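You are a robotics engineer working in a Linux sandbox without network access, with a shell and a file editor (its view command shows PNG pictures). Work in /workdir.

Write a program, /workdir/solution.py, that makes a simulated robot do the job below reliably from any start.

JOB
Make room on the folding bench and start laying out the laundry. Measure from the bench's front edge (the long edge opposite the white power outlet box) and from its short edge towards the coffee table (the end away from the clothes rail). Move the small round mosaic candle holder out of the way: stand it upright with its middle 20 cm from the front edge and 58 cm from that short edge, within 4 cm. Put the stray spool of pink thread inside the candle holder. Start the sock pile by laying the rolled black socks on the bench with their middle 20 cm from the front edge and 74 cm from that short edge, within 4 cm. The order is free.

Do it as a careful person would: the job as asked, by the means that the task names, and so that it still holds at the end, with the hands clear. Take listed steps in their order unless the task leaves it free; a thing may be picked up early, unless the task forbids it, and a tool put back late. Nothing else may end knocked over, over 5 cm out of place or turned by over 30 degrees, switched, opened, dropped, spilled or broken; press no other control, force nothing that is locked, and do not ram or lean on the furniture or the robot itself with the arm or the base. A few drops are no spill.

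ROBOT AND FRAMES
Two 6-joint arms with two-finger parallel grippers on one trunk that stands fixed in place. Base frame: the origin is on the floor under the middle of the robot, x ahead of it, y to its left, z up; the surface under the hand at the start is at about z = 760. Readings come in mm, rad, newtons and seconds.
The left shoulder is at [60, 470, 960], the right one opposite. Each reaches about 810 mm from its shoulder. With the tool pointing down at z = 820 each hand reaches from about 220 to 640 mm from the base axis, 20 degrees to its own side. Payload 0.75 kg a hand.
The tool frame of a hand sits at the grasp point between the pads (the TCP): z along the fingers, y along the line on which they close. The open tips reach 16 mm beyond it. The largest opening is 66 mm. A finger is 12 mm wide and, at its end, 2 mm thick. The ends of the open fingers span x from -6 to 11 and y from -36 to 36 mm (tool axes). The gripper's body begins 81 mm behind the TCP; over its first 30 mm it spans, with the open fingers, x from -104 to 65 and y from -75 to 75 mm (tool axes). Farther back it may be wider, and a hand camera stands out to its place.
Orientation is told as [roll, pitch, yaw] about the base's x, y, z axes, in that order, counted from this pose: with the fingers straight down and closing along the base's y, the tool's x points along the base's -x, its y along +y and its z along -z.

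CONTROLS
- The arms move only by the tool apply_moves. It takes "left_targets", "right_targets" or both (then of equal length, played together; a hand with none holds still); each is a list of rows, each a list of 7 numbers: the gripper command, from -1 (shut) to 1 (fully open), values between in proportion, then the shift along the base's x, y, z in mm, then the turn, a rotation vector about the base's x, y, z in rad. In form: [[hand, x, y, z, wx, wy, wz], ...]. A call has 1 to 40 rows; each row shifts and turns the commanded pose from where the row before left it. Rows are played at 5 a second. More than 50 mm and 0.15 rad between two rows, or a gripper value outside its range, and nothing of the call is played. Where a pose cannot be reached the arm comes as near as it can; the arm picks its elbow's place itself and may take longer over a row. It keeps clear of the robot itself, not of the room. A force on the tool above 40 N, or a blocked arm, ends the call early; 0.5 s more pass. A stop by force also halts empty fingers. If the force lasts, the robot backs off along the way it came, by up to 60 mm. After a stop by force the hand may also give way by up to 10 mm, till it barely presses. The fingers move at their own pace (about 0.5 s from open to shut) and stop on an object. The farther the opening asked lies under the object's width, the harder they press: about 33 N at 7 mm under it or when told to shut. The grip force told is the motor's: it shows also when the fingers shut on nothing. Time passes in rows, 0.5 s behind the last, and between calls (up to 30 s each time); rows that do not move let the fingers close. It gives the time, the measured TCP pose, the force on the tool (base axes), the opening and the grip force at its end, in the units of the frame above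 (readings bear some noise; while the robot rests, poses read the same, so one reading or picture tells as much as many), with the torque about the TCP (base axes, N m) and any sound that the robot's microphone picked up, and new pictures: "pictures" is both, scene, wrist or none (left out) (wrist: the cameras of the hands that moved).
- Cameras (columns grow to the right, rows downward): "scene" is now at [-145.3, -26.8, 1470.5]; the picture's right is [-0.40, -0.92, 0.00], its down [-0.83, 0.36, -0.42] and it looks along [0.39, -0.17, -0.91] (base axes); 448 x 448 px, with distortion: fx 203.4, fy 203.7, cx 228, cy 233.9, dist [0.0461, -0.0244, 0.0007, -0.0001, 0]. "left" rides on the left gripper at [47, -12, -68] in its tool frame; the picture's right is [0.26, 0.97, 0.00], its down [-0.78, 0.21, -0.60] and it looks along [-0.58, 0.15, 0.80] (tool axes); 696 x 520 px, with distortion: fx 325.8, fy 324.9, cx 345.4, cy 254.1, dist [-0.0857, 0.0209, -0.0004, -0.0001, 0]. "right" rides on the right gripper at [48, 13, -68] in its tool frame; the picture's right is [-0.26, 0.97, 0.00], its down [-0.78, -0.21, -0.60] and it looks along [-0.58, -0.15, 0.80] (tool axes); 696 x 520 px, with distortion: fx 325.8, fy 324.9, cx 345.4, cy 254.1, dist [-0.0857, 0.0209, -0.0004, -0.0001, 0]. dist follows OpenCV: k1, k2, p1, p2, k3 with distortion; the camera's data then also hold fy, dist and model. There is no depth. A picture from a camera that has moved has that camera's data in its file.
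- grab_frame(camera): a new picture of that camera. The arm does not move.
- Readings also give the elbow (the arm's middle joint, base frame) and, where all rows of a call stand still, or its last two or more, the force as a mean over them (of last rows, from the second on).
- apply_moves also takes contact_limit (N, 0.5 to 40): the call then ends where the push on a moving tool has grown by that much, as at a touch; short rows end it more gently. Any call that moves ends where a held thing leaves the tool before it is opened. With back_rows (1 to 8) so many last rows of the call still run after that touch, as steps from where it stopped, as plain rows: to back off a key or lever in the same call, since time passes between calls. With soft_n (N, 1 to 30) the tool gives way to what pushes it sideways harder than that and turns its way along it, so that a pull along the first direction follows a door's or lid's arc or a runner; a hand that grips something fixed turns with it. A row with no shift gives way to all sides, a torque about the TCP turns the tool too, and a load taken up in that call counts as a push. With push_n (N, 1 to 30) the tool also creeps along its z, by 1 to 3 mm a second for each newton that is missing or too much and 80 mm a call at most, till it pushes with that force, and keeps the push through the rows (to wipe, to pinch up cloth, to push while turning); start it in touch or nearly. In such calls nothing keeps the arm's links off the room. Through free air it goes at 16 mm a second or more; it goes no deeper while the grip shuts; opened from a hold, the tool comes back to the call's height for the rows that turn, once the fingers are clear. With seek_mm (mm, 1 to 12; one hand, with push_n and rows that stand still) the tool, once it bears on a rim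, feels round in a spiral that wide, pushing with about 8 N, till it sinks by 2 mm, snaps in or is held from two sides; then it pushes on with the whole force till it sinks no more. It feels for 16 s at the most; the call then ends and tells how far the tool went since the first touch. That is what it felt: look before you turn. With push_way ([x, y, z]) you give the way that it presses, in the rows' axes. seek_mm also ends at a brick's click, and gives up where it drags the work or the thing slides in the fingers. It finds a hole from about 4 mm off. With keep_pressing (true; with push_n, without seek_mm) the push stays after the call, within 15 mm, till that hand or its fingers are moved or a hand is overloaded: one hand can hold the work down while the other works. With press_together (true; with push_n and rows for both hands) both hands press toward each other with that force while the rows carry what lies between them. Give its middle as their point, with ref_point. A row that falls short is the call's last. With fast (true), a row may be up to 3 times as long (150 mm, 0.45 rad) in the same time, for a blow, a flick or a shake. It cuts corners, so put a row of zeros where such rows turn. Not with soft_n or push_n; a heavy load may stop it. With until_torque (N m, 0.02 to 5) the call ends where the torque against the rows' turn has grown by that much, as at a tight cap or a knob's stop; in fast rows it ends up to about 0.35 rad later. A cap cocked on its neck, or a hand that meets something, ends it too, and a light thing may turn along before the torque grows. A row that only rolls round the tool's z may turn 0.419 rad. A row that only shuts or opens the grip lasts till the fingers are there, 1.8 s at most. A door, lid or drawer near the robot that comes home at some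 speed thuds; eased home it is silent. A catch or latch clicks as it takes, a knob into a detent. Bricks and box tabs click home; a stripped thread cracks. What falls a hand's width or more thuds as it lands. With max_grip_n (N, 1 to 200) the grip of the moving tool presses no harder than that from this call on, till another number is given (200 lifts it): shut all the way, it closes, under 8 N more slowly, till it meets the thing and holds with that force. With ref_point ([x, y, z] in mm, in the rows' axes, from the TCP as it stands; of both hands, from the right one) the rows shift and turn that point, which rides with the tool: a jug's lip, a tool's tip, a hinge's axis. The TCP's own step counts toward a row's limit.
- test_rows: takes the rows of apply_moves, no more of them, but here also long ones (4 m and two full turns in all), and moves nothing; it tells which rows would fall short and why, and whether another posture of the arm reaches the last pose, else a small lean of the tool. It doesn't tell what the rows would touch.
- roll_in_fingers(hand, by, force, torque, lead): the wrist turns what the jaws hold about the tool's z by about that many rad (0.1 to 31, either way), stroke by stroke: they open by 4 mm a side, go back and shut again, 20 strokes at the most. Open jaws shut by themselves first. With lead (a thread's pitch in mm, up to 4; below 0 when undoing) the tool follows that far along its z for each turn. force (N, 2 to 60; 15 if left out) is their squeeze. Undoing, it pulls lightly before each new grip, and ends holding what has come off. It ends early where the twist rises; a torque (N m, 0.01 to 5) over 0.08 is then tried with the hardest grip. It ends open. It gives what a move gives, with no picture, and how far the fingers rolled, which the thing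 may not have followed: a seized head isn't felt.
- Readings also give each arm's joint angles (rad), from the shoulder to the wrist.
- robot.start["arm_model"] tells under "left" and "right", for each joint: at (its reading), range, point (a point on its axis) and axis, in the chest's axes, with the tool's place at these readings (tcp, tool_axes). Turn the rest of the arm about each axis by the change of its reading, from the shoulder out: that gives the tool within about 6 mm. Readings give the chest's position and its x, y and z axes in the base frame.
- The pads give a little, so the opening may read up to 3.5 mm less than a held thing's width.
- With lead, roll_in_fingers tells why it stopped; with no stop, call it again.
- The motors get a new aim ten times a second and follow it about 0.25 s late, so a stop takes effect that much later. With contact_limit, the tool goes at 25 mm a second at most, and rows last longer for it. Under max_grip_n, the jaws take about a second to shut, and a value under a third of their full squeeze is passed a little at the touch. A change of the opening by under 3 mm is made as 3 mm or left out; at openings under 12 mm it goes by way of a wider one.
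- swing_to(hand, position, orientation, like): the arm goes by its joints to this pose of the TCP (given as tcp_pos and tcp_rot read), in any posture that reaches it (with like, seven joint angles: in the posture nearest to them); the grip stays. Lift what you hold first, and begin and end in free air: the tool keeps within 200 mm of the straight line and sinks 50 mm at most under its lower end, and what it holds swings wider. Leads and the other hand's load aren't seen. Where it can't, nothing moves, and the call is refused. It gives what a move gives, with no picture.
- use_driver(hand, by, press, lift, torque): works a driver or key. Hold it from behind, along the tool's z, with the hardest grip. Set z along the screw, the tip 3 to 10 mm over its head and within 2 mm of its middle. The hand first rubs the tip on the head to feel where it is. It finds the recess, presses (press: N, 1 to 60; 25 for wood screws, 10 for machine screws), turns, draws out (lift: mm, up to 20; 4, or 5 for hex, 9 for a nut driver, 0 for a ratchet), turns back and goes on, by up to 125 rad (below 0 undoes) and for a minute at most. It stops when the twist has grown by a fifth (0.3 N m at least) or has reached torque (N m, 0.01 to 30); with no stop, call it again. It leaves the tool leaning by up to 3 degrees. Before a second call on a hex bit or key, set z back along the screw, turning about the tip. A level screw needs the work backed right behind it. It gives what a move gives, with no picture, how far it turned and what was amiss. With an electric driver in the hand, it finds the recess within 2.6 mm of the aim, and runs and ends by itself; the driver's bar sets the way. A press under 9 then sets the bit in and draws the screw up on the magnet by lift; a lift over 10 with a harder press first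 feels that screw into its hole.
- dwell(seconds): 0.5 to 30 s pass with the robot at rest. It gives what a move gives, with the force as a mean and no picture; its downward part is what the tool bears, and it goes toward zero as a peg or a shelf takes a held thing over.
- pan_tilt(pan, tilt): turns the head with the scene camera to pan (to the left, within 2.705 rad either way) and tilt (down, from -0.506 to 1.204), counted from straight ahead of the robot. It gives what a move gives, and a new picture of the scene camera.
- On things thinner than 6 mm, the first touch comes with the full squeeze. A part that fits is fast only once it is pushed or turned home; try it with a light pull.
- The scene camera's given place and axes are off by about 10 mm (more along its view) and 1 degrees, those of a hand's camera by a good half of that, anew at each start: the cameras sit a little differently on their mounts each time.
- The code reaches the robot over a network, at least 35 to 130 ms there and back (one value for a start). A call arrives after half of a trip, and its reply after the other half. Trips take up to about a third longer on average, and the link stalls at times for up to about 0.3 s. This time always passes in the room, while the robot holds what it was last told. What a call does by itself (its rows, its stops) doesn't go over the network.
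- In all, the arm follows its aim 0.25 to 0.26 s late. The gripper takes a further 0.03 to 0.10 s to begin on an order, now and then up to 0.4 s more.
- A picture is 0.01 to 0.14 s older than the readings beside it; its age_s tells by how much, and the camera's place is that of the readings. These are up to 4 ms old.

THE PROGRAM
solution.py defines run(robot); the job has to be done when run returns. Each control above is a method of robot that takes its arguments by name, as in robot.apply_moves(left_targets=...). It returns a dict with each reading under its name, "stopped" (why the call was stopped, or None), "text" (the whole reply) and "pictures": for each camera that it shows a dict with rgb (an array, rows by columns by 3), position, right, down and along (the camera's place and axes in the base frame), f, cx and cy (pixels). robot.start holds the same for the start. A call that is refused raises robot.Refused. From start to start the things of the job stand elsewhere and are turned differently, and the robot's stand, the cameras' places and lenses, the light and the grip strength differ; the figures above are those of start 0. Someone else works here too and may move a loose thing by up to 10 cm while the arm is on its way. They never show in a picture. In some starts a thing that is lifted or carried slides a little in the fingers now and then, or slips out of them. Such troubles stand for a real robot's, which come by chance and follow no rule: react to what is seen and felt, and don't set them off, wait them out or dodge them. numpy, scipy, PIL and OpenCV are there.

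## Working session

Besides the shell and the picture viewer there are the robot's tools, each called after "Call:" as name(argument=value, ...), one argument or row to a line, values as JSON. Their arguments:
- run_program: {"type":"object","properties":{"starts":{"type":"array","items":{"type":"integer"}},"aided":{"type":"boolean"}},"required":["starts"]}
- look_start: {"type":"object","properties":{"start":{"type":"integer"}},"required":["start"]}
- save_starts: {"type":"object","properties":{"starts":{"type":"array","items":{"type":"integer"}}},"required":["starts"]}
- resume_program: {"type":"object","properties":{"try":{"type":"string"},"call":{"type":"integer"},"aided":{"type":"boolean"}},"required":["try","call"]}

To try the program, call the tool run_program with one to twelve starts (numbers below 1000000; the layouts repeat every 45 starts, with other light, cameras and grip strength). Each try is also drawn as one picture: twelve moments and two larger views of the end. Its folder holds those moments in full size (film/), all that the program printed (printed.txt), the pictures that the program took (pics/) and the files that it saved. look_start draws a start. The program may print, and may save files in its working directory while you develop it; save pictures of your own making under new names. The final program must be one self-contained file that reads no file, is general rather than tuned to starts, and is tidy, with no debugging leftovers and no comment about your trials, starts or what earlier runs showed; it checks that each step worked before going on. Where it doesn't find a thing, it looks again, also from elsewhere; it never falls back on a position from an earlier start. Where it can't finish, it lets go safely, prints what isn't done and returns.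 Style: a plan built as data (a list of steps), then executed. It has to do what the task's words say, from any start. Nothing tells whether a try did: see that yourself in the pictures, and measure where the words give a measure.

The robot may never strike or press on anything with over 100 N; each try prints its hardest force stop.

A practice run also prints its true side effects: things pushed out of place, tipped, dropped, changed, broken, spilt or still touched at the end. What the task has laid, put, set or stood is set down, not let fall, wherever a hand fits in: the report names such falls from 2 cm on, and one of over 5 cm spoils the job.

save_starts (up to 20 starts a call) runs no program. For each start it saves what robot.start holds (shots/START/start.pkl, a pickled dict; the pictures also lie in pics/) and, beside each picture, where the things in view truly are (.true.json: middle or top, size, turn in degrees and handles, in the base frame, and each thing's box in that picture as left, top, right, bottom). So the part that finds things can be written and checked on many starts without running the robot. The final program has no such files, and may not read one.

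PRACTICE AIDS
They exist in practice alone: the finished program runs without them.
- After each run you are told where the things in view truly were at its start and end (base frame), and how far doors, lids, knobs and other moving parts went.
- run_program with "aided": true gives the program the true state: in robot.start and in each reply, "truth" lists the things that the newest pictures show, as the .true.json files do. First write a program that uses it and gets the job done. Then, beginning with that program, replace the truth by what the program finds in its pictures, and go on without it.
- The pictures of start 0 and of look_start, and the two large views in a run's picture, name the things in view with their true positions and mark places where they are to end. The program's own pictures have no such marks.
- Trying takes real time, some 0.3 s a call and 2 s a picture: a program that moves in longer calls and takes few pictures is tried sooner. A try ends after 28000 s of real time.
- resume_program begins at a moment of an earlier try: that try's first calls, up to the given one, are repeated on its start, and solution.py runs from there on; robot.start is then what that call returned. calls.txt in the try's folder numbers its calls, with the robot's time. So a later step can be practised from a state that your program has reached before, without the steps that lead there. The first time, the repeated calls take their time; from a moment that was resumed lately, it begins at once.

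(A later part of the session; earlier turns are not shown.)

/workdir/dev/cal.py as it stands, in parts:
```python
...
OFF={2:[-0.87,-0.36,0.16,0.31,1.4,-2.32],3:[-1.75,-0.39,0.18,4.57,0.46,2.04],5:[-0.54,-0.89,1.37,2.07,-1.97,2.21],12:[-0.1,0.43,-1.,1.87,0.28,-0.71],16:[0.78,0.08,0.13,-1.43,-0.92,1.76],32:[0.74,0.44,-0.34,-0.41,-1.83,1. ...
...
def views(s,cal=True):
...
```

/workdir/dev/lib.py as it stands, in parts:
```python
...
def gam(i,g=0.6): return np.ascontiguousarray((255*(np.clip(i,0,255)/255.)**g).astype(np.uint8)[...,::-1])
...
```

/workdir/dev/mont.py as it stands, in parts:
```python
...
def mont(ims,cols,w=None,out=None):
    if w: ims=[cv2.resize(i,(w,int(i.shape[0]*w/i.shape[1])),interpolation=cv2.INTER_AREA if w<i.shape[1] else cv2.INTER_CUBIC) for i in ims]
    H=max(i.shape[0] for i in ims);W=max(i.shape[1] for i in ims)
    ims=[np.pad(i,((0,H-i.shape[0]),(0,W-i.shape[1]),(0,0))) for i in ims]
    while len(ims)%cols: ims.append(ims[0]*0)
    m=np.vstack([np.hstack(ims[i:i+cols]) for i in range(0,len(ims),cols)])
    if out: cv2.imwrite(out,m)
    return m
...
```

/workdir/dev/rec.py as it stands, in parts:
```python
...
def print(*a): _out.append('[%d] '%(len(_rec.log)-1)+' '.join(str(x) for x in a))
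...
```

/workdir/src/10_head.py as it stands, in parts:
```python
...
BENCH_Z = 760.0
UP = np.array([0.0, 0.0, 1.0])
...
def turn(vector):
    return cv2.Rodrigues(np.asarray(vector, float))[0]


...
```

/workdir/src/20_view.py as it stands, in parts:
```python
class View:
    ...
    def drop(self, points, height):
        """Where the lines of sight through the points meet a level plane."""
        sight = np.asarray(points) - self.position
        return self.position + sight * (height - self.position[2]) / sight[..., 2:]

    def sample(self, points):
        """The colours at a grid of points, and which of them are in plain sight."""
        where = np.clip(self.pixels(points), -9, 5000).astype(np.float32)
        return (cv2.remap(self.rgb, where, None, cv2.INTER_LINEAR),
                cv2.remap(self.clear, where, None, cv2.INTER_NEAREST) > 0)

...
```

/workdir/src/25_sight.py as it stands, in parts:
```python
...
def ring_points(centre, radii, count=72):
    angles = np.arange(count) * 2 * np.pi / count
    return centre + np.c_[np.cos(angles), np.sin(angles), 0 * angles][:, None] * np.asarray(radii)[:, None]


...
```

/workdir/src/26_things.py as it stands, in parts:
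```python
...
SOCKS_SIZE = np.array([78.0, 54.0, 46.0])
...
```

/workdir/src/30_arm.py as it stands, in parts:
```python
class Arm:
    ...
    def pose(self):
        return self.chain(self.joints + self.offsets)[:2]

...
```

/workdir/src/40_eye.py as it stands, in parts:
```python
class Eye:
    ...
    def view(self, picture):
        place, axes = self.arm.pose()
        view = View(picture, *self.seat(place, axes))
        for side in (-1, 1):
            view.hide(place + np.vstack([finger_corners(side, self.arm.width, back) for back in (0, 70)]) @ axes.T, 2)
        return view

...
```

```bash
cd /workdir && ls . src dev runs | head -100 && wc -l src/* && cat src/10_head.py src/20_view.py src/25_sight.py
```

```text
.:
dev
pics
runs
shots
solution.py
src
start0
view

dev:
base.py
cal.py
exp_cal.py
exp_g.py
geo.py
lib.py
mont.py
obs.pkl
pics.py
rec.py
summ.py
t1.py
t10.py
t11.py
t12.py
t13.py
t14.py
t15.py
t2.py
t3.py
t4.py
t5.py
t6.py
t7.py
t8.py
t9.py

runs:
003_start3
004_start3
005_start0
006_start12
006_start16
006_start2
006_start3
006_start32
006_start5
007_start12
007_start15
007_start16
007_start5

src:
10_head.py
20_view.py
25_sight.py
26_things.py
27_bench.py
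30_arm.py
40_eye.py
   37 src/10_head.py
   51 src/20_view.py
   96 src/25_sight.py
   54 src/26_things.py
   90 src/27_bench.py
  104 src/30_arm.py
   64 src/40_eye.py
  496 total
import cv2
import numpy as np
from scipy import ndimage
from scipy.optimize import least_squares
from scipy.spatial.transform import Rotation

BENCH_Z = 760.0
UP = np.array([0.0, 0.0, 1.0])
OPEN = 66.0
TIP = 16.0


class Trouble(Exception):
    """A move or a look did not go as planned."""


def turn(vector):
    return cv2.Rodrigues(np.asarray(vector, float))[0]


def turn_between(start, end):
    return Rotation.from_matrix(end @ start.T).as_rotvec()


def unit(vector):
    return vector / np.linalg.norm(vector, axis=-1, keepdims=True)


def level(heading):
    return np.array([np.cos(heading), np.sin(heading), 0.0])


def tool_axes(heading, lean=0.0, roll=0.0):
    """Fingers down, leaning toward the heading, or rolled so that they point to its left."""
    return turn(UP * heading) @ turn([0, -lean, 0]) @ turn([roll, 0, 0]) @ np.diag([-1.0, 1.0, -1.0])


class View:
    """A picture together with the place and axes of the camera that took it."""

    def __init__(self, picture, position=None, axes=None):
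        self.rgb = picture["rgb"].astype(np.float32)
        self.lens = np.array([[picture["f"], 0, picture["cx"]],
                              [0, picture.get("fy", picture["f"]), picture["cy"]], [0, 0, 1.0]])
        self.dist = np.array(picture.get("dist", np.zeros(5)), float)
        self.position = np.array(picture["position"]) if position is None else position
        self.axes = np.transpose([picture[k] for k in ("right", "down", "along")]) if axes is None else axes
        self.clear = np.ones(self.rgb.shape[:2], np.uint8)

    def pixels(self, points):
        local = (np.asarray(points) - self.position) @ self.axes
        x, y = np.moveaxis(local[..., :2] / np.maximum(local[..., 2:], 1.0), -1, 0)
        k1, k2, p1, p2, k3 = self.dist
        r = np.minimum(x * x + y * y, 2.8)
        gain = 1 + r * (k1 + r * (k2 + r * k3))
        bent = np.stack([x * gain + 2 * p1 * x * y + p2 * (r + 2 * x * x),
                         y * gain + 2 * p2 * x * y + p1 * (r + 2 * y * y)], -1)
        return bent * np.diag(self.lens)[:2] + self.lens[:2, 2]

    def rays(self, pixels):
        flat = cv2.undistortPoints(np.array(pixels, float).reshape(-1, 1, 2), self.lens, self.dist)[:, 0]
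        return unit(np.c_[flat, np.ones(len(flat))]) @ self.axes.T

    def drop(self, points, height):
        """Where the lines of sight through the points meet a level plane."""
        sight = np.asarray(points) - self.position
        return self.position + sight * (height - self.position[2]) / sight[..., 2:]

    def sample(self, points):
        """The colours at a grid of points, and which of them are in plain sight."""
        where = np.clip(self.pixels(points), -9, 5000).astype(np.float32)
        return (cv2.remap(self.rgb, where, None, cv2.INTER_LINEAR),
                cv2.remap(self.clear, where, None, cv2.INTER_NEAREST) > 0)

    def hide(self, points, margin=0):
        """Marks what lies behind the convex hull of the points as out of sight."""
        hull = cv2.convexHull(np.clip(self.pixels(points), -4000, 4000).astype(np.int32))
        cv2.fillConvexPoly(self.clear, hull, 0)
        cv2.polylines(self.clear, [hull], True, 0, 2 * margin + 1)


def grid(centre, half, cell):
    """A level square of points; rows run along y and columns along x."""
    steps = np.arange(-half, half + cell / 2, cell)
    x, y = np.meshgrid(steps, steps)
    return centre + np.stack([x, y, 0 * x], -1)


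def finger_corners(side, width, back):
    """The corners of one finger's cross section, this far behind its tip, in tool axes."""
    near, far = 8.7 + 0.203 * back, -1.3 - 0.363 * back
    inner, outer = side * (width / 2 + 0.102 * back), side * (width / 2 + 1.7 + 0.437 * back)
    return np.array([[x, y, TIP - back] for x, y in ((near, outer), (near, inner), (far, inner), (far, outer))])


def locate_camera(view, width):
    """Corrects a hand camera's pose, given in tool axes, by the outline of the open fingers."""
    points, ways = [], []
    for side in (-1, 1):
        tip, middle, root = (finger_corners(side, width, back) for back in (0, 28, 40))
        for start, end in ((middle[0], tip[0]), (tip[1], tip[2]), (tip[2], root[2])):
            points += list(np.linspace(start, end, 12)[1:-1])
            ways += [-side * unit(end - start)] * 10
    points, ways = np.array(points) - view.position, np.array(ways)
    grey = ndimage.gaussian_filter(view.rgb.mean(2), 1) + 8

    def outline(shift, twist=(0, 0, 0)):
        here, ahead = (view.pixels(view.position + (p - shift[..., None, :]) @ turn(twist))
                       for p in (points, points + ways))
        return here, unit(ahead - here)[..., ::-1] * [1, -1]

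    def shade(pixels):
        return ndimage.map_coordinates(grey, [pixels[..., 1], pixels[..., 0]], order=1, mode="nearest")

    def misfit(error, edges, outward):
        gaps = ((outline(error[:3], error[3:] / 100)[0] - edges) * outward).sum(1)
        return np.r_[gaps / 0.3, error[3:]]

    shifts = np.stack(np.meshgrid(*[np.arange(-20, 20.1, 1.25)] * 3), -1).reshape(-1, 3)
    here, outward = outline(shifts)
    contrast = np.clip(np.log(shade(here + 5 * outward) / shade(here - 5 * outward)), -0.6, 0.6)
    error = np.r_[shifts[contrast.mean(1).argmax()], 0, 0, 0]
    for span in (10, 4):
        here, outward = outline(error[:3], error[3:] / 100)
        across = here[:, None] + outward[:, None] * np.arange(-span, span, 0.2)[:, None]
        edges = across[range(len(here)), ndimage.gaussian_filter1d(shade(across), 4, order=1).argmax(1)]
        fit = least_squares(misfit, error, args=(edges, outward), loss="soft_l1")
        error = fit.x
    if np.mean(np.abs(fit.fun) < 2.5) < 0.75:
        return None
    return view.position + error[:3], turn(error[3:] / 100) @ view.axes


def darkness(rgb):
    return -np.log(np.minimum(rgb.max(-1), 70) + 14)


def paleness(rgb):
    return np.sqrt(rgb[..., 2] + 1) / 4


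def ring_candidates(view, shade, centre, half, radius):
    """Places in a level plane where the shade falls off all round a disc of about this radius."""
    points = grid(centre, half + 1.3 * radius, 1.25)
    rgb, clear = view.sample(points)
    slope = np.array([ndimage.gaussian_filter(shade(rgb), 1.2, order=order) for order in ((1, 0), (0, 1))])
    slope *= ndimage.binary_erosion(clear, iterations=2) / (np.hypot(*slope) + 0.03)
    offsets = np.mgrid[-24:25, -24:25] * 1.25
    distance = np.hypot(*offsets) + 1e-6
    score = 0
    for size in radius * np.array([0.8, 0.9, 1.0, 1.1, 1.2]):
        band = np.exp(-(distance - size) ** 2)
        kernels = -offsets / distance * band / band.sum()
        score = np.maximum(score, sum(cv2.filter2D(s, -1, k) for s, k in zip(slope, kernels)))
    peaks = (score == ndimage.maximum_filter(score, 7)) & (score > 0.28)
    return points[peaks][np.argsort(-score[peaks])[:8]]


def ring_points(centre, radii, count=72):
    angles = np.arange(count) * 2 * np.pi / count
    return centre + np.c_[np.cos(angles), np.sin(angles), 0 * angles][:, None] * np.asarray(radii)[:, None]


def fit_ring(view, shade, centre, radius):
    """Fits a level circle to an edge; gives its centre, its radius and the share of it that shows."""
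    picks = np.random.default_rng(0).integers(0, 1000, (120, 3))
    share = 0.0
    for span in (0.36, 0.14):
        points = ring_points(centre, radius * np.linspace(1 - span, 1 + span, 81))
        rgb, clear = view.sample(points)
        pixel = np.linalg.norm(centre - view.position) / view.lens[0, 0]
        slope = ndimage.gaussian_filter1d(shade(rgb), 32 * pixel / (span * radius), order=1, mode="nearest")
        edges = points[range(len(points)), slope.argmin(1), :2][clear.all(1)] - centre[:2]
        if len(edges) < 20:
            return centre, radius, 0.0
        terms, squares = np.c_[2 * edges, np.ones(len(edges))], (edges ** 2).sum(1)
        trials = (np.linalg.pinv(terms[picks % len(edges)]) @ squares[picks % len(edges), None])[..., 0]
        fits = np.abs(trials @ terms.T - squares) / (2 * radius) < 0.02 * radius + 0.5 * pixel
        good = fits[fits.sum(1).argmax()]
        x, y, rest = np.linalg.lstsq(terms[good], squares[good], rcond=None)[0]
        centre, radius, share = centre + [x, y, 0], np.sqrt(max(rest + x * x + y * y, 1)), good.sum() / len(points)
    return centre, radius, share
```

```bash
cd /workdir && cat src/26_things.py src/27_bench.py src/30_arm.py src/40_eye.py
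```

```text
HOLDER, SPOOL, SOCKS = "candle holder", "thread spool", "rolled socks"
MOUTH_RADIUS, HOLDER_RADIUS, HOLDER_HEIGHT = 18.7, 39.0, 68.0
SPOOL_RADIUS, SPOOL_HEIGHT = 14.1, 43.0
SOCKS_SIZE = np.array([78.0, 54.0, 46.0])


def is_mouth(view, centre, radius):
    """The holder's mouth is black within, and ringed by speckled glass."""
    inside, seen_inside = view.sample(ring_points(centre, radius * np.linspace(0.4, 0.85, 6)))
    around, seen_around = view.sample(ring_points(centre, radius * np.linspace(1.15, 1.6, 6)))
    if min(seen_inside.mean(), seen_around.mean()) < 0.4:
        return False
    black = np.percentile(inside[seen_inside].mean(-1), 30)
    dull, bright = np.percentile(around[seen_around].mean(-1), [15, 85])
    return black < 0.4 * dull and dull > 12 and bright > 1.3 * dull


def is_pink(rgb):
    red, green, blue = np.moveaxis(rgb, -1, 0) + 4
    return (red > 1.55 * green) & (blue > 0.74 * green) & (red > 35)


def is_flange(view, centre, radius):
    """The spool's top is an even pale disc with a hole, over pink thread wherever the side shows."""
    disc, seen = view.sample(ring_points(centre, radius * np.linspace(0.45, 0.75, 5)))
    hole, _ = view.sample(ring_points(centre, radius * np.array([0.0, 0.1]), 8))
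    if seen.mean() < 0.6:
        return False
    red, _, blue = np.median(disc[seen], 0)
    dull, bright = np.percentile(disc[seen][:, 2], [10, 90])
    if blue < max(35, 0.58 * red) or bright > 1.7 * dull or hole[..., 2].min() > 0.88 * dull:
        return False
    sight = unit(view.position - centre)
    flank = centre + 0.85 * radius * unit(sight * [1, 1, 0]) - np.outer(np.linspace(14, 36, 12), UP)
    thread, seen = view.sample(flank[None])
    return sight[2] > 0.95 or not seen.all() or is_pink(thread).any()


RINGS = {HOLDER: (darkness, is_mouth, MOUTH_RADIUS, BENCH_Z + HOLDER_HEIGHT),
         SPOOL: (paleness, is_flange, SPOOL_RADIUS, BENCH_Z + SPOOL_HEIGHT)}


def find_top(view, name, near, half, bench):
    """The centre of an upright holder's or spool's round top, at the distance that its size gives."""
    shade, confirm, radius, height = RINGS[name]
    best, most = None, 0.62
    for guess in ring_candidates(view, shade, np.r_[near[:2], height], half, radius):
        if bench.holds(guess, -30):
            centre, size, share = fit_ring(view, shade, guess, radius)
            if share > most and 0.8 < size / radius < 1.25 and confirm(view, centre, size):
                best, most = view.position + (centre - view.position) * radius / size, share
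    return best


class Bench:
    """The bench's top, counted from the corner of its front edge and its coffee table end.

    The robot works at the front edge, and seen from there the coffee table end is the right one.
    """

    SIZE = np.array([1830.0, 950.0])

    def __init__(self, x, y, heading, length=SIZE[0], depth=SIZE[1]):
        self.corner = np.array([x, y, BENCH_Z])
        self.ways = np.array([level(heading), level(heading - np.pi / 2)])
        self.size = np.array([length, depth])

    def point(self, from_end, from_front):
        return self.corner + np.stack([from_end, from_front], -1) @ self.ways

    def measure(self, points):
        return (points - self.corner) @ self.ways.T

    def holds(self, points, margin=0.0):
        measures = self.measure(points)
        return ((measures > margin) & (measures < self.size - margin)).all(-1)

    def edges(self):
        """The ends and the outward normal of the front, back, near short and far short edge."""
        (along, across), (length, depth) = self.ways, self.ways * self.size[:, None]
        a, b, c, d = self.corner, self.corner + length, self.corner + depth, self.corner + length + depth
        return [(a, b, -across), (c, d, across), (a, c, -along), (b, d, along)]


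def rough_bench(views):
    """The corner and heading of the bench-sized rectangle whose outline best borders yellow wood."""
    cell = 12.0
    length, depth = (Bench.SIZE / cell).round().astype(int)
    steps = np.arange(-2400, 2400, cell)
    samples = [view.sample(grid(UP * BENCH_Z, 2400, cell)[:-1, :-1]) for view in views]
    count = sum(clear.astype(float) for _, clear in samples)
    wood = sum((rgb[..., 1] - rgb[..., 2]) * clear for rgb, clear in samples) / np.where(count, count, np.nan)
    best = (-np.inf,)
    for heading in np.radians(np.arange(0, 180, 1.0)):
        points = Bench(0, 0, heading).point(*np.meshgrid(steps, steps[steps > 0]))
        plan = cv2.remap(wood, ((points[..., :2] + 2400) / cell).astype(np.float32), None, cv2.INTER_LINEAR,
                         borderValue=np.nan)
        rise = [np.nan_to_num(np.clip(np.roll(plan, -2, axis) - np.roll(plan, 2, axis), -10, 10)) for axis in (0, 1)]
        long, short = np.cumsum(rise[0], 1), np.cumsum(rise[1], 0)
        long, short = long[:, length:] - long[:, :-length], short[depth:] - short[:-depth]
        score = (long[:-depth] - ndimage.minimum_filter1d(long, 11, 0)[depth:]
                 + short[:, :-length] - ndimage.minimum_filter1d(short, 25, 1)[:, length:])
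        best = max(best, (score.max(), *points[np.unravel_index(score.argmax(), score.shape)][:2], heading))
    return np.array(best[1:])


def edge_rays(view, start, end, outward, span):
    """Lines of sight, in camera axes, to where the wood ends near an expected edge."""
    points = np.linspace(start, end, 62)[1:-1, None] + outward * np.arange(-span, span, 0.5)[:, None]
    rgb, clear = view.sample(points)
    slope = ndimage.gaussian_filter1d(rgb[..., 1] - 0.6 * rgb[..., 2], 5, order=1, mode="nearest")
    steepest = slope.argmin(1)
    good = clear.all(1) & (slope.min(1) < -0.15) & (rgb[..., 1] - rgb[..., 2] > 6).all(1)
    return unit(points[range(len(points)), steepest][good] - view.position) @ view.axes


def find_bench(pictures):
    """Fits the bench and the head camera's seat on its mount to the edges in several pictures."""
    given = [View(picture) for picture in pictures]
    spread = np.array([8, 8, 12, 0.012, 0.012, 0.012, 1e3, 1e3, 1, 30, 30])
    expected = np.r_[np.zeros(6), rough_bench(given), Bench.SIZE]

    def seats(guess):
        return [(view.position + view.axes @ guess[:3], view.axes @ turn(guess[3:6])) for view in given]

    def misfit(guess, sights):
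        edges = Bench(*guess[6:]).edges()
        gaps = [rays @ axes.T @ unit(np.cross(start - position, end - position)) / 0.002
                for (position, axes), seen in zip(seats(guess), sights) for (start, end, _), rays in zip(edges, seen)]
        return np.concatenate([0.3 * np.arcsinh(gap) for gap in gaps] + [(guess - expected) / spread])

    guess = expected
    for span in (60, 25, 15):
        sights = [[edge_rays(View(picture, *seat), *edge, span) for edge in Bench(*guess[6:]).edges()]
                  for picture, seat in zip(pictures, seats(guess))]
        fit = least_squares(misfit, guess, args=(sights,), x_scale=spread)
        guess = fit.x
    front, _, end, _ = np.sum([[len(rays) for rays in seen] for seen in sights], 0)
    print("bench", guess, front, end, np.mean(np.abs(fit.fun) < 0.4))  #DBG
    if min(front, end) < 25 or np.mean(np.abs(fit.fun) < 0.4) < 0.6:
        return None
    return Bench(*guess[6:])


class Arm:
    JOINTS = [0, 1, 3, 4, 5, 6]
    SLACK = np.array([2.5, 15.0, 7.5, 2.0, 3.5, 3.0]) / 1000

    def __init__(self, robot, side):
        self.robot, self.side = robot, side
        model = robot.start["arm_model"][side]
        chest = np.array(robot.start["chest position"])
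        self.points = np.array(model["point"])[self.JOINTS] + chest
        self.axes = unit(np.array(model["axis"])[self.JOINTS])
        self.zero = np.array(model["at"])[self.JOINTS]
        self.limits = np.array(model["range"])[self.JOINTS]
        self.zero_pose = np.array(model["tcp"]) + chest, Rotation.from_matrix(np.transpose(model["tool_axes"])).as_matrix()
        self.shoulder = self.points[1]
        self.offsets = np.zeros(6)
        self.lead = np.zeros(6)
        self.opening = OPEN
        self.read(robot.start)

    def read(self, reply):
        self.joints = np.array(reply[self.side + "_joint angles"])[self.JOINTS]
        self.width = reply[self.side + "_width"]
        self.force = np.array(reply[self.side + "_wrist_force"])

    def chain(self, joints):
        """The tool's place, its axes and the Jacobian at these joint angles."""
        rotation, shift = np.eye(3), np.zeros(3)
        points, axes = [], []
        for point, axis, angle in zip(self.points, self.axes, joints - self.zero):
            points.append(rotation @ point + shift)
            axes.append(rotation @ axis)
            rotation = rotation @ turn(axis * angle)
            shift = points[-1] - rotation @ point
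        place = rotation @ self.zero_pose[0] + shift
        jacobian = np.vstack([np.cross(axes, place - np.array(points)).T, np.transpose(axes)])
        return place, rotation @ self.zero_pose[1], jacobian

    def pose(self):
        return self.chain(self.joints + self.offsets)[:2]

    def solve(self, place, axes, joints):
        weight = np.array([1, 1, 1, 200, 200, 200.0])
        for _ in range(40):
            at, now, jacobian = self.chain(joints + self.offsets)
            miss = np.r_[place - at, turn_between(now, axes)] * weight
            if np.linalg.norm(miss) < 0.1:
                return joints
            jacobian = jacobian * weight[:, None]
            change = np.linalg.solve(jacobian.T @ jacobian + 30 * np.eye(6), jacobian.T @ miss)
            joints = joints + change * min(1, 0.3 / np.abs(change).max())
        return None

    def move(self, place=None, axes=None, opening=None, step=25.0, touching=False, **options):
        start, start_axes = self.pose()
        shift = np.zeros(3) if place is None else place - start
        twist = np.zeros(3) if axes is None else turn_between(start_axes, axes)
        count = int(max(np.linalg.norm(shift) / step, np.linalg.norm(twist) / 0.11)) + 1
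        if opening is not None:
            self.opening = opening
        joints, lead, rows = self.joints, self.lead, []
        before = self.chain(joints + lead)
        for part in np.arange(1, count + 1) / count:
            aim = self.solve(start + shift * part, turn(twist * part) @ start_axes, joints)
            if aim is None:
                raise Trouble("a place is out of reach")
            lead = np.where(np.abs(aim - joints) * count > 0.0015, np.sign(aim - joints) * self.SLACK, lead)
            joints = aim
            after = self.chain(joints + lead)
            row = np.r_[after[0] - before[0], turn_between(before[1], after[1])]
            pieces = int(max(np.linalg.norm(row[:3]) / 48, np.linalg.norm(row[3:]) / 0.145)) + 1
            rows += [row / pieces] * pieces
            before = after
        was = self.joints
        reply = self.play(rows + [np.zeros(6)], **options)
        self.lead = joints + lead - self.joints
        if not touching:
            moved = np.abs(self.joints - was) > 0.004
            self.lead = np.where(moved, lead, np.clip(self.lead, -self.SLACK, self.SLACK))
        return reply

    def play(self, rows, **options):
        grip = 2 * self.opening / OPEN - 1
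        for first in range(0, len(rows), 40):
            targets = [[float(grip), *map(float, row)] for row in rows[first:first + 40]]
            reply = self.robot.apply_moves(**{self.side + "_targets": targets}, **options)
            self.read(reply)
            if reply["stopped"]:
                print("STOP", reply["stopped"])
                break
        return reply

    def jaws(self, opening, rows=3, **options):
        self.opening = opening
        return self.play([np.zeros(6)] * rows, **options)

    def reach(self, place, axes, within=1.2, **options):
        for n in range(4):
            self.move(place, axes, **options)
            at, now = self.pose()
            print("  reach", n, (at - place).round(1), turn_between(axes, now).round(3))
            if np.linalg.norm(at - place) < within:
                break


class Eye:
    """A hand camera. Its sightings of round tops also tell how far the arm's joints read wrong."""

    SPREAD = np.radians([0.7, 0.6, 0.8, 3.0, 2.0, 2.0])

    def __init__(self, arm):
        self.arm = arm
        place, axes = arm.pose()
        view = View(arm.robot.start["pictures"][arm.side])
        self.mount = (view.position - place) @ axes, axes.T @ view.axes
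        self.marks, self.latest, self.sightings = [], {}, []

    def picture(self):
        return self.arm.robot.grab_frame(camera=self.arm.side)["pictures"][self.arm.side]

    def find_mount(self, pictures):
        blend = dict(pictures[0], rgb=np.mean([picture["rgb"] for picture in pictures], 0))
        mount = locate_camera(View(blend, *self.mount), self.arm.width)
        self.mount = mount or self.mount
        return mount is not None

    def seat(self, place, axes):
        return place + axes @ self.mount[0], axes @ self.mount[1]

    def view(self, picture):
        place, axes = self.arm.pose()
        view = View(picture, *self.seat(place, axes))
        for side in (-1, 1):
            view.hide(place + np.vstack([finger_corners(side, self.arm.width, back) for back in (0, 70)]) @ axes.T, 2)
        return view

    def adjust(self, marks, sightings):
        def misfit(guess):
            gaps = [guess[:6] / self.SPREAD]
            for mark, joints, seen in sightings:
                position, axes = self.seat(*self.arm.chain(joints + guess[:6])[:2])
                expected = (np.r_[guess[6:].reshape(-1, 2)[mark], marks[mark][2]] - position) @ axes
                distance = np.linalg.norm(seen)
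                gaps.append(np.cross(expected, seen / distance) / (0.3 + distance / 250))
                gaps.append([np.arcsinh((np.linalg.norm(expected) - distance) / (distance / 105) ** 2)])
            return np.concatenate(gaps)

        guess = np.r_[self.arm.offsets, np.ravel([mark[:2] for mark in marks])]
        return least_squares(misfit, guess, x_scale=np.r_[self.SPREAD, [10] * 2 * len(marks)], max_nfev=8)

    def note(self, name, seen):
        """Takes in a sighting, given in camera axes, and tells where that top is."""
        height = RINGS[name][3]
        position, axes = self.seat(*self.arm.pose())
        options = [(self.marks + [np.r_[(position + axes @ seen)[:2], height]], len(self.marks), 9.0)]
        if name in self.latest:
            options.append((self.marks, self.latest[name], 0.0))
        fits = [(self.adjust(marks, self.sightings + [(mark, self.arm.joints, seen)]), marks, mark, doubt)
                for marks, mark, doubt in options]
        fit, marks, mark, _ = min(fits, key=lambda option: option[0].cost + option[3])
        self.sightings = self.sightings[-24:] + [(mark, self.arm.joints, seen)]
        self.marks = [np.r_[spot, old[2]] for spot, old in zip(fit.x[6:].reshape(-1, 2), marks)]
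        self.latest[name], self.arm.offsets = mark, fit.x[:6]
        position, axes = self.seat(*self.arm.pose())
        sight = axes @ seen
        print("note", name, mark, [round(f[0].cost, 1) for f in fits], np.degrees(fit.x[:6]), position + sight, position + sight * (height - position[2]) / sight[2])  #DBG
        return position + sight * (height - position[2]) / sight[2]
```

```bash
cd /workdir && cat dev/exp_g.py dev/rec.py dev/lib.py dev/cal.py dev/pics.py dev/t12.py
```

```text
def tr(robot,n):
    for _,_,o in reversed(robot.log):
        for t in o.get('truth',[]):
            if t['name'].endswith(n): return t
def run(robot):
    L=Arm(robot,'left');H=Arm(robot,'right');eye=Eye(H)
    L.move(np.array([330,450,1060.]),tool_axes(0))
    B=Bench(*(np.array(tr(robot,'bench')['top'])-660*level(np.pi/4)-130*level(-np.pi/4))[:2],np.pi/4)
    def hd(c): return np.arctan2(c[1]+470,c[0]-60)
    def look(name,c):
        v=eye.view(eye.picture());f=find_top(v,name,c,130,B)
        t=tr(robot,name);print('truth',t['centre'],t['tilt'])
        return None if f is None else eye.note(name,(f-v.position)@v.axes)
    def show(tag):
        eye.picture();print(tag,'w',H.width,'F',H.force,'tcp',H.pose()[0],[(tr(robot,n)['centre'],tr(robot,n)['tilt']) for n in(HOLDER,SPOOL)])
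    c=np.array(tr(robot,HOLDER)['centre']);c[2]=828
    roll={419:0.7,383:0.0,392:0.45,422:0.9}[int(c[0])]
    H.move(c+[0,0,220],tool_axes(hd(c),0.15));print(eye.find_mount([eye.picture()]))
    c=look(HOLDER,c)
    H.move(c+[0,0,90],tool_axes(hd(c)));c=look(HOLDER,c)
    R=tool_axes(hd(c),0,-roll);out=level(hd(c)-np.pi/2)
    H.move(c-R[:,2]*50,R,opening=34);c=look(HOLDER,c)
    H.move(c-R[:,2]*50,R);c=look(HOLDER,c)
    tcp=c+out*22-UP*3+R[:,2]*2-R[:,0]*3
    H.reach(tcp-R[:,2]*40,R,opening=24)
    H.move(tcp,R,step=8,touching=True);print('miss',H.pose()[0]-tcp);show('in')
    H.jaws(0,rows=5);show('shut')
    p=H.pose()[0]
    H.move(p+UP*60,R,step=12);show('lift')
    robot.dwell(seconds=3);show('wait')
    H.move(p+UP*15,R,step=12)
    for k in range(3):
        H.move(p+UP*(5-5*k),R,step=4,touching=True);show('down')
    H.jaws(22,rows=3);show('open')
    H.move(H.pose()[0]-R[:,2]*50,R,step=10);show('out')
    H.move(c+[0,0,90],tool_axes(hd(c)),opening=66);c=look(HOLDER,c)
    s=np.array(tr(robot,SPOOL)['centre']);s[2]=803;R=tool_axes(hd(s))
    for d in (110,55,45):
        H.move(s+UP*d,R);s=look(SPOOL,s)
    tcp=s+UP*(16-7)-R[:,0]*3.5
    H.reach(tcp+UP*15,R,opening=46);H.reach(tcp,R,step=8)
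    H.jaws(0,rows=5);show('spool shut');off=H.pose()[0]-s;print('off',off)
    H.move(tcp+UP*100,R);show('spool lift')
    R=tool_axes(hd(c));tcp=c+UP*off[2]-R[:,0]*3.5
    H.move(tcp+UP*75,R);H.reach(tcp+UP*53,R);show('over')
    for d in (30,15,5,0,-5,-10,-15):
        H.move(tcp+UP*d,R,step=6,touching=True);show('ins %d'%d)
        if H.pose()[0][2]-tcp[2]-d>7:break
    H.jaws(H.width+3,rows=3);show('rel')
    H.jaws(H.width+3,rows=3);show('rel')
    H.jaws(22);H.move(tcp+UP*60,R,step=10);show('end')

import pickle
np.set_printoptions(precision=2,suppress=True,linewidth=200)
class Rec:
    def __init__(s,robot):
        s.r=robot; s.log=[('start',{},robot.start)]; s.start=robot.start; s.Refused=robot.Refused; s.last=robot.start
    def __getattr__(s,n):
        f=getattr(s.r,n)
        def g(**k):
            o=f(**k); s.log.append((n,k,o)); s.last=o
            return o
        return g
    def save(s): pickle.dump(s.log,open('log.pkl','wb'))
import builtins
_out=[]
def print(*a): _out.append('[%d] '%(len(_rec.log)-1)+' '.join(str(x) for x in a))
_run=run
def run(robot):
    global _rec
    _rec=Rec(robot); _out.clear()
    try: _run(_rec)
    finally:
        _rec.save(); open('out.txt','w').write('\n'.join(_out)+'\n')
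import glob,sys,pickle
sys.path.insert(0,'/workdir/dev')
from mont import mont
for _f in sorted(glob.glob('/workdir/src/*.py')): exec(compile(open(_f).read(),_f,'exec'))
np.set_printoptions(precision=2,suppress=True,linewidth=200)
def gam(i,g=0.6): return np.ascontiguousarray((255*(np.clip(i,0,255)/255.)**g).astype(np.uint8)[...,::-1])
def load(run): return pickle.load(open(run+'/log.pkl','rb'))
class Fake:
    def __init__(s,st): s.start=st
def truth(o): return {t['name'].split()[-1]:t for t in o.get('truth',[])}
from lib import *
OFF={2:[-0.87,-0.36,0.16,0.31,1.4,-2.32],3:[-1.75,-0.39,0.18,4.57,0.46,2.04],5:[-0.54,-0.89,1.37,2.07,-1.97,2.21],12:[-0.1,0.43,-1.,1.87,0.28,-0.71],16:[0.78,0.08,0.13,-1.43,-0.92,1.76],32:[0.74,0.44,-0.34,-0.41,-1.83,1.45]}
OBS=pickle.load(open('dev/obs.pkl','rb'))
def views(s,cal=True):
    L=load(f'runs/006_start{s}');a=Arm(Fake(L[0][2]),'right');mt=OBS[s][2];a.offsets=np.radians(OFF[s])*cal;T={}
    for i,(n,k,o) in enumerate(L):
        T.update(truth(o))
        if 'right_width' in o:a.read(o)
        if 'right' not in o['pictures']:continue
        p,R=a.pose();v=View(o['pictures']['right'],p+R@mt[0],R@mt[1])
        for side in(-1,1): v.hide(p+np.vstack([finger_corners(side,66,b) for b in(0,70)])@R.T,3)
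        yield i,a,v,dict(T)
from lib import *
run=sys.argv[1];L=load(run);ids=[int(x) for x in sys.argv[3:]];ims=[]
for i,(n,k,o) in enumerate(L):
    for c,p in o['pictures'].items():
        if (i in ids) or (not ids and i and c!='scene'):
            im=gam(p['rgb'],.7);cv2.putText(im,str(i),(5,45),0,1.5,(0,255,0),3);ims.append(im[:360,90:610] if c!='scene' else im)
w=int(sys.argv[2]);mont(ims,min(len(ims),1600//w),w,'view/a.png')
from cal import *
for cal in (0,1):
  for s in OFF:
    out={HOLDER:'',SPOOL:''};E={HOLDER:[],SPOOL:[]}
    for i,a,v,T in views(s,cal):
        B=Bench(*(np.array(T['bench']['top'])-660*level(np.pi/4)-130*level(-np.pi/4))[:2],np.pi/4)
        for name in RINGS:
            c=np.array(T[name.split()[1]]['centre']);c[2]=RINGS[name][3]
            vis=v.sample(ring_points(c,[RINGS[name][2]]))[1].mean()
            f=find_top(v,name,np.array([430,-130,0]),320,B)
            out[name]+=('.' if vis<.9 else 'm') if f is None else 'o' if np.linalg.norm(f-c)<(25 if cal else 60) else 'X'
            if f is not None and np.linalg.norm(c-v.position)<190:E[name].append(f-c)
    print(cal,s,*out.values(),*([(np.mean(e,0),np.std(e,0)) for e in E.values()] if cal else []))
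```

```bash
cd /workdir && cat dev/mont.py && cat > dev/t16.py <<'EOF'
from cal import *
ims=[]
for s in OFF:
    vs=[]
    for i,a,v,T in views(s,1):
        c=np.array(T['socks']['centre'])
        vis=v.sample(ring_points(c,[50]))[1].mean()
        if vis>.9: vs.append((np.linalg.norm(c-v.position),i,v))
    print(s,T['socks'],[(int(d),i) for d,i,v in vs])
    vs.sort(key=lambda x:x[0])
    for d,i,v in (vs[0],vs[len(vs)//2]):
        ims.append(gam(v.rgb,.6))
mont(ims,4,400,'view/a.png')
EOF
python3 dev/t16.py
```

```text
import sys,cv2,numpy as np
def mont(ims,cols,w=None,out=None):
    if w: ims=[cv2.resize(i,(w,int(i.shape[0]*w/i.shape[1])),interpolation=cv2.INTER_AREA if w<i.shape[1] else cv2.INTER_CUBIC) for i in ims]
    H=max(i.shape[0] for i in ims);W=max(i.shape[1] for i in ims)
    ims=[np.pad(i,((0,H-i.shape[0]),(0,W-i.shape[1]),(0,0))) for i in ims]
    while len(ims)%cols: ims.append(ims[0]*0)
    m=np.vstack([np.hstack(ims[i:i+cols]) for i in range(0,len(ims),cols)])
    if out: cv2.imwrite(out,m)
    return m
if __name__=='__main__':
    ims=[]
    for f in sys.argv[4:]:
        i=cv2.imread(f); i=(255*(i/255.)**0.75).astype(np.uint8); cv2.putText(i,f.split('/')[-1],(5,20),0,0.6,(0,255,0),1); ims.append(i)
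    mont(ims,int(sys.argv[2]),int(sys.argv[3]),sys.argv[1])
2 {'name': 'rolled socks', 'centre': [269.0, -166.0, 781.0], 'corners': [[285.0, -207.0, 774.0], [311.0, -174.0, 782.0], [260.0, -128.0, 773.0], [229.0, -163.0, 788.0]], 'top_z': 806.0} [(396, 9), (269, 72), (201, 75), (169, 77), (193, 80), (271, 84)]
3 {'name': 'rolled socks', 'centre': [234.0, -201.0, 781.0], 'corners': [[250.0, -243.0, 774.0], [276.0, -210.0, 782.0], [224.0, -163.0, 773.0], [194.0, -199.0, 788.0]], 'top_z': 806.0} [(278, 75), (209, 78), (176, 81), (199, 86), (278, 89)]
5 {'name': 'rolled socks', 'centre': [304.0, -130.0, 781.0], 'corners': [[320.0, -172.0, 774.0], [347.0, -139.0, 782.0], [295.0, -93.0, 773.0], [264.0, -128.0, 788.0]], 'top_z': 806.0} [(397, 9), (258, 92), (191, 95), (158, 97), (182, 101), (262, 106)]
12 {'name': 'rolled socks', 'centre': [304.0, -130.0, 781.0], 'corners': [[320.0, -172.0, 774.0], [347.0, -139.0, 782.0], [295.0, -93.0, 773.0], [264.0, -128.0, 788.0]], 'top_z': 806.0} [(410, 9), (262, 94), (193, 99), (183, 104), (262, 108)]
16 {'name': 'rolled socks', 'centre': [304.0, -130.0, 781.0], 'corners': [[320.0, -172.0, 774.0], [347.0, -139.0, 782.0], [295.0, -92.0, 773.0], [264.0, -128.0, 788.0]], 'top_z': 806.0} [(402, 9), (254, 78), (185, 82), (153, 84), (177, 87), (255, 92)]
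32 {'name': 'rolled socks', 'centre': [304.0, -130.0, 781.0], 'corners': [[320.0, -172.0, 774.0], [347.0, -139.0, 782.0], [295.0, -93.0, 773.0], [264.0, -128.0, 788.0]], 'top_z': 806.0} [(412, 9), (269, 70), (201, 73), (167, 76), (192, 81), (271, 86)]
```

View /workdir/view/a.png

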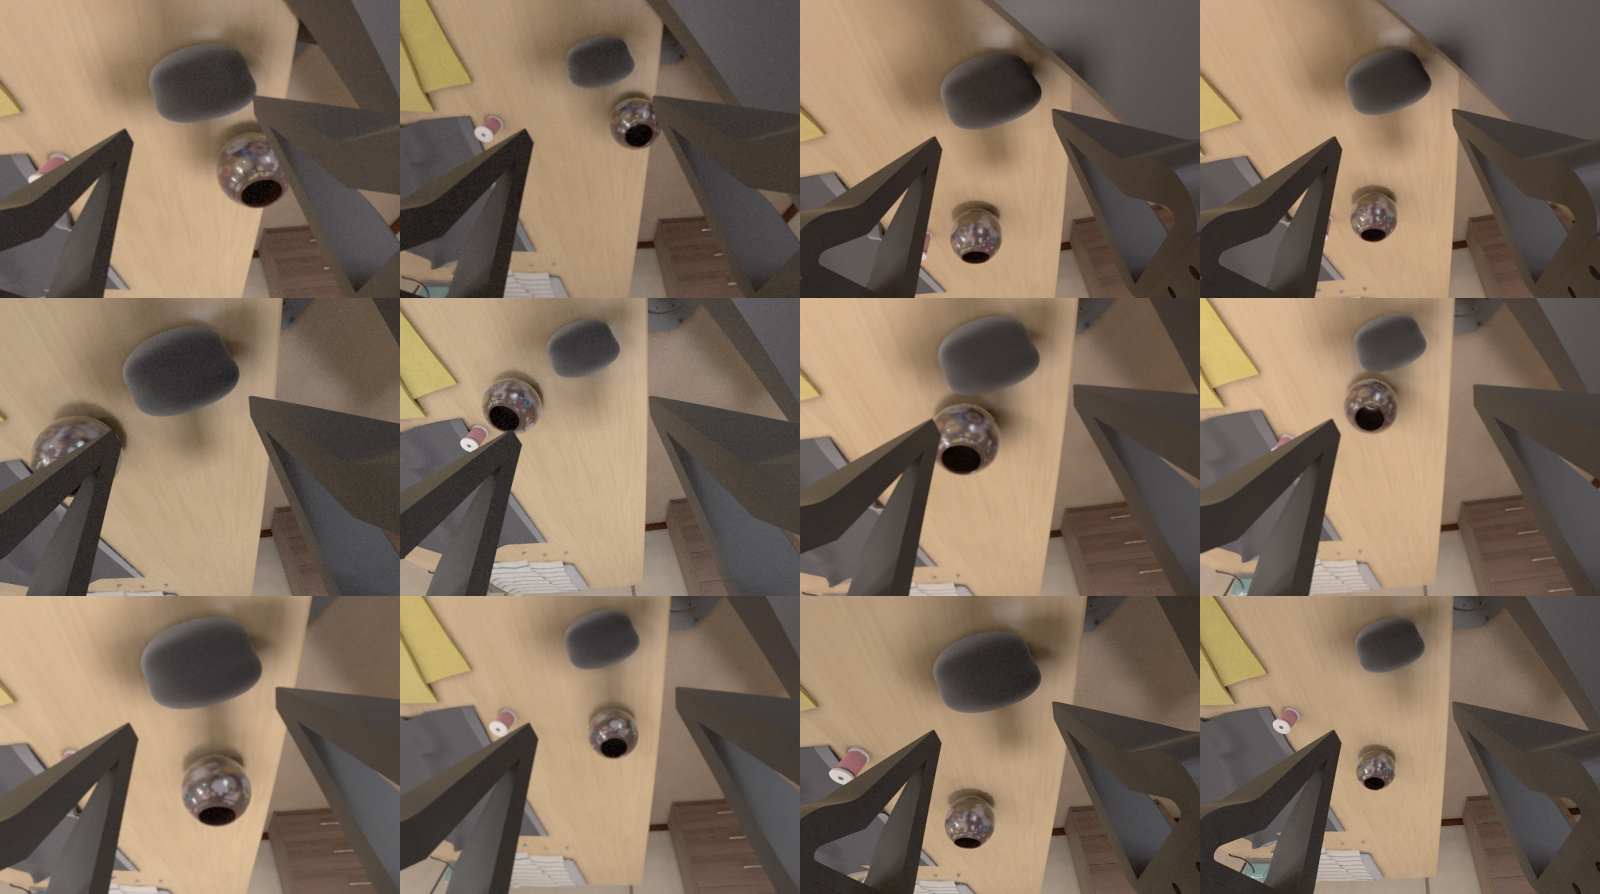

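View /workdir/start0/pics/000_scene.png

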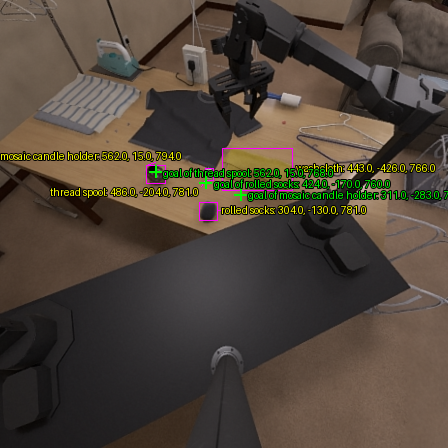

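```bash
cd /workdir && cat >> src/26_things.py <<'EOF'
def woodiness(rgb):
    """Above zero on wood or yellow cloth, lit or shaded, and below zero on black and grey things."""
    return rgb[..., 0] - 1.35 * rgb[..., 2] - 8


def socks_gaps(pose, lines, size=SOCKS_SIZE, power=(4.0, 2.5)):
    """How far each line of sight, given as a row of points, passes from socks at x, y and heading."""
    local = (lines - [pose[0], pose[1], BENCH_Z + size[2] / 2]) @ turn(UP * pose[2])
    along, across, up = np.moveaxis(np.abs(2 * local / size), -1, 0)
    girth = (across ** power[1] + up ** power[1]) ** (1 / power[1])
    return 30 * ((along ** power[0] + girth ** power[0]).min(1) ** (1 / power[0]) - 1)


def socks_outline(view, centre):
    """Lines of sight to where the dark around a centre first gives way to wood."""
    points = ring_points(centre, np.arange(10, 70, 0.5), 60)
    rgb, clear = view.sample(points)
    wood = ndimage.gaussian_filter1d(woodiness(rgb), 2, mode="nearest") > 0
    first = (range(len(points)), (wood | ~clear).argmax(1))
    edges = points[first][wood[first] & clear[first]]
    return np.stack([view.drop(edges, BENCH_Z + height) for height in np.linspace(0, SOCKS_SIZE[2], 31)], 1)


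EOF
cat > dev/t17.py <<'EOF'
from cal import *
D=[]
for s in OFF:
    for i,a,v,T in views(s,1):
        c=np.array(T['socks']['centre'])
        vis=v.sample(ring_points(c,[50]))[1].mean()
        if vis>.9 and np.linalg.norm(c-v.position)<300: D.append((s,i,c,socks_outline(v,c)))
def f(x):
    return np.concatenate([socks_gaps(np.r_[c[:2],0]+x[5+3*k:8+3*k],l,x[:3],x[3:5]) for k,(s,i,c,l) in enumerate(D)]+[[(x[2]-46)*2]])
r=least_squares(f,np.r_[78,54,46,4,2.5,[0,0,2.44]*len(D)],loss='cauchy')
print(r.x[:5],np.percentile(abs(r.fun),[50,80,90]))
for k,(s,i,c,l) in enumerate(D): print(s,i,r.x[5+3*k:8+3*k],len(l))
EOF
python3 dev/t17.py
```

```text
[85.92 61.9  45.91  2.65  2.26] [0.44 0.99 1.45]
2 72 [-1.2  -0.83  2.48] 60
2 75 [-2.44 -1.66  2.48] 60
2 77 [-2.68 -1.88  2.47] 58
2 80 [-2.24 -1.38  2.48] 60
2 84 [-1.25 -1.56  2.48] 60
3 75 [-2.74 -1.45  2.49] 60
3 78 [-2.75 -1.12  2.48] 60
3 81 [-3.1  -1.57  2.47] 60
3 86 [-2.37 -1.38  2.48] 60
3 89 [-2.23 -0.72  2.49] 60
5 92 [-0.64 -2.89  2.48] 60
5 95 [-0.14 -3.45  2.49] 60
5 97 [-1.32 -3.5   2.47] 60
5 101 [-1.12 -3.58  2.48] 60
5 106 [-0.04 -2.44  2.48] 60
12 94 [ 0.47 -5.84  2.53] 60
12 99 [ 0.45 -4.13  2.53] 60
12 104 [ 0.5  -4.11  2.52] 60
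12 108 [ 1.52 -4.84  2.52] 60
16 78 [-0.56 -4.4   2.5 ] 60
16 82 [-1.36 -3.89  2.51] 60
16 84 [-1.26 -3.57  2.5 ] 60
16 87 [-1.05 -3.67  2.51] 60
16 92 [-0.38 -3.68  2.5 ] 60
32 70 [ 0.45 -5.08  2.5 ] 60
32 73 [ 1.78 -3.7   2.5 ] 60
32 76 [ 0.63 -2.63  2.48] 60
32 81 [ 1.84 -3.68  2.49] 60
32 86 [ 0.96 -4.61  2.5 ] 60
```

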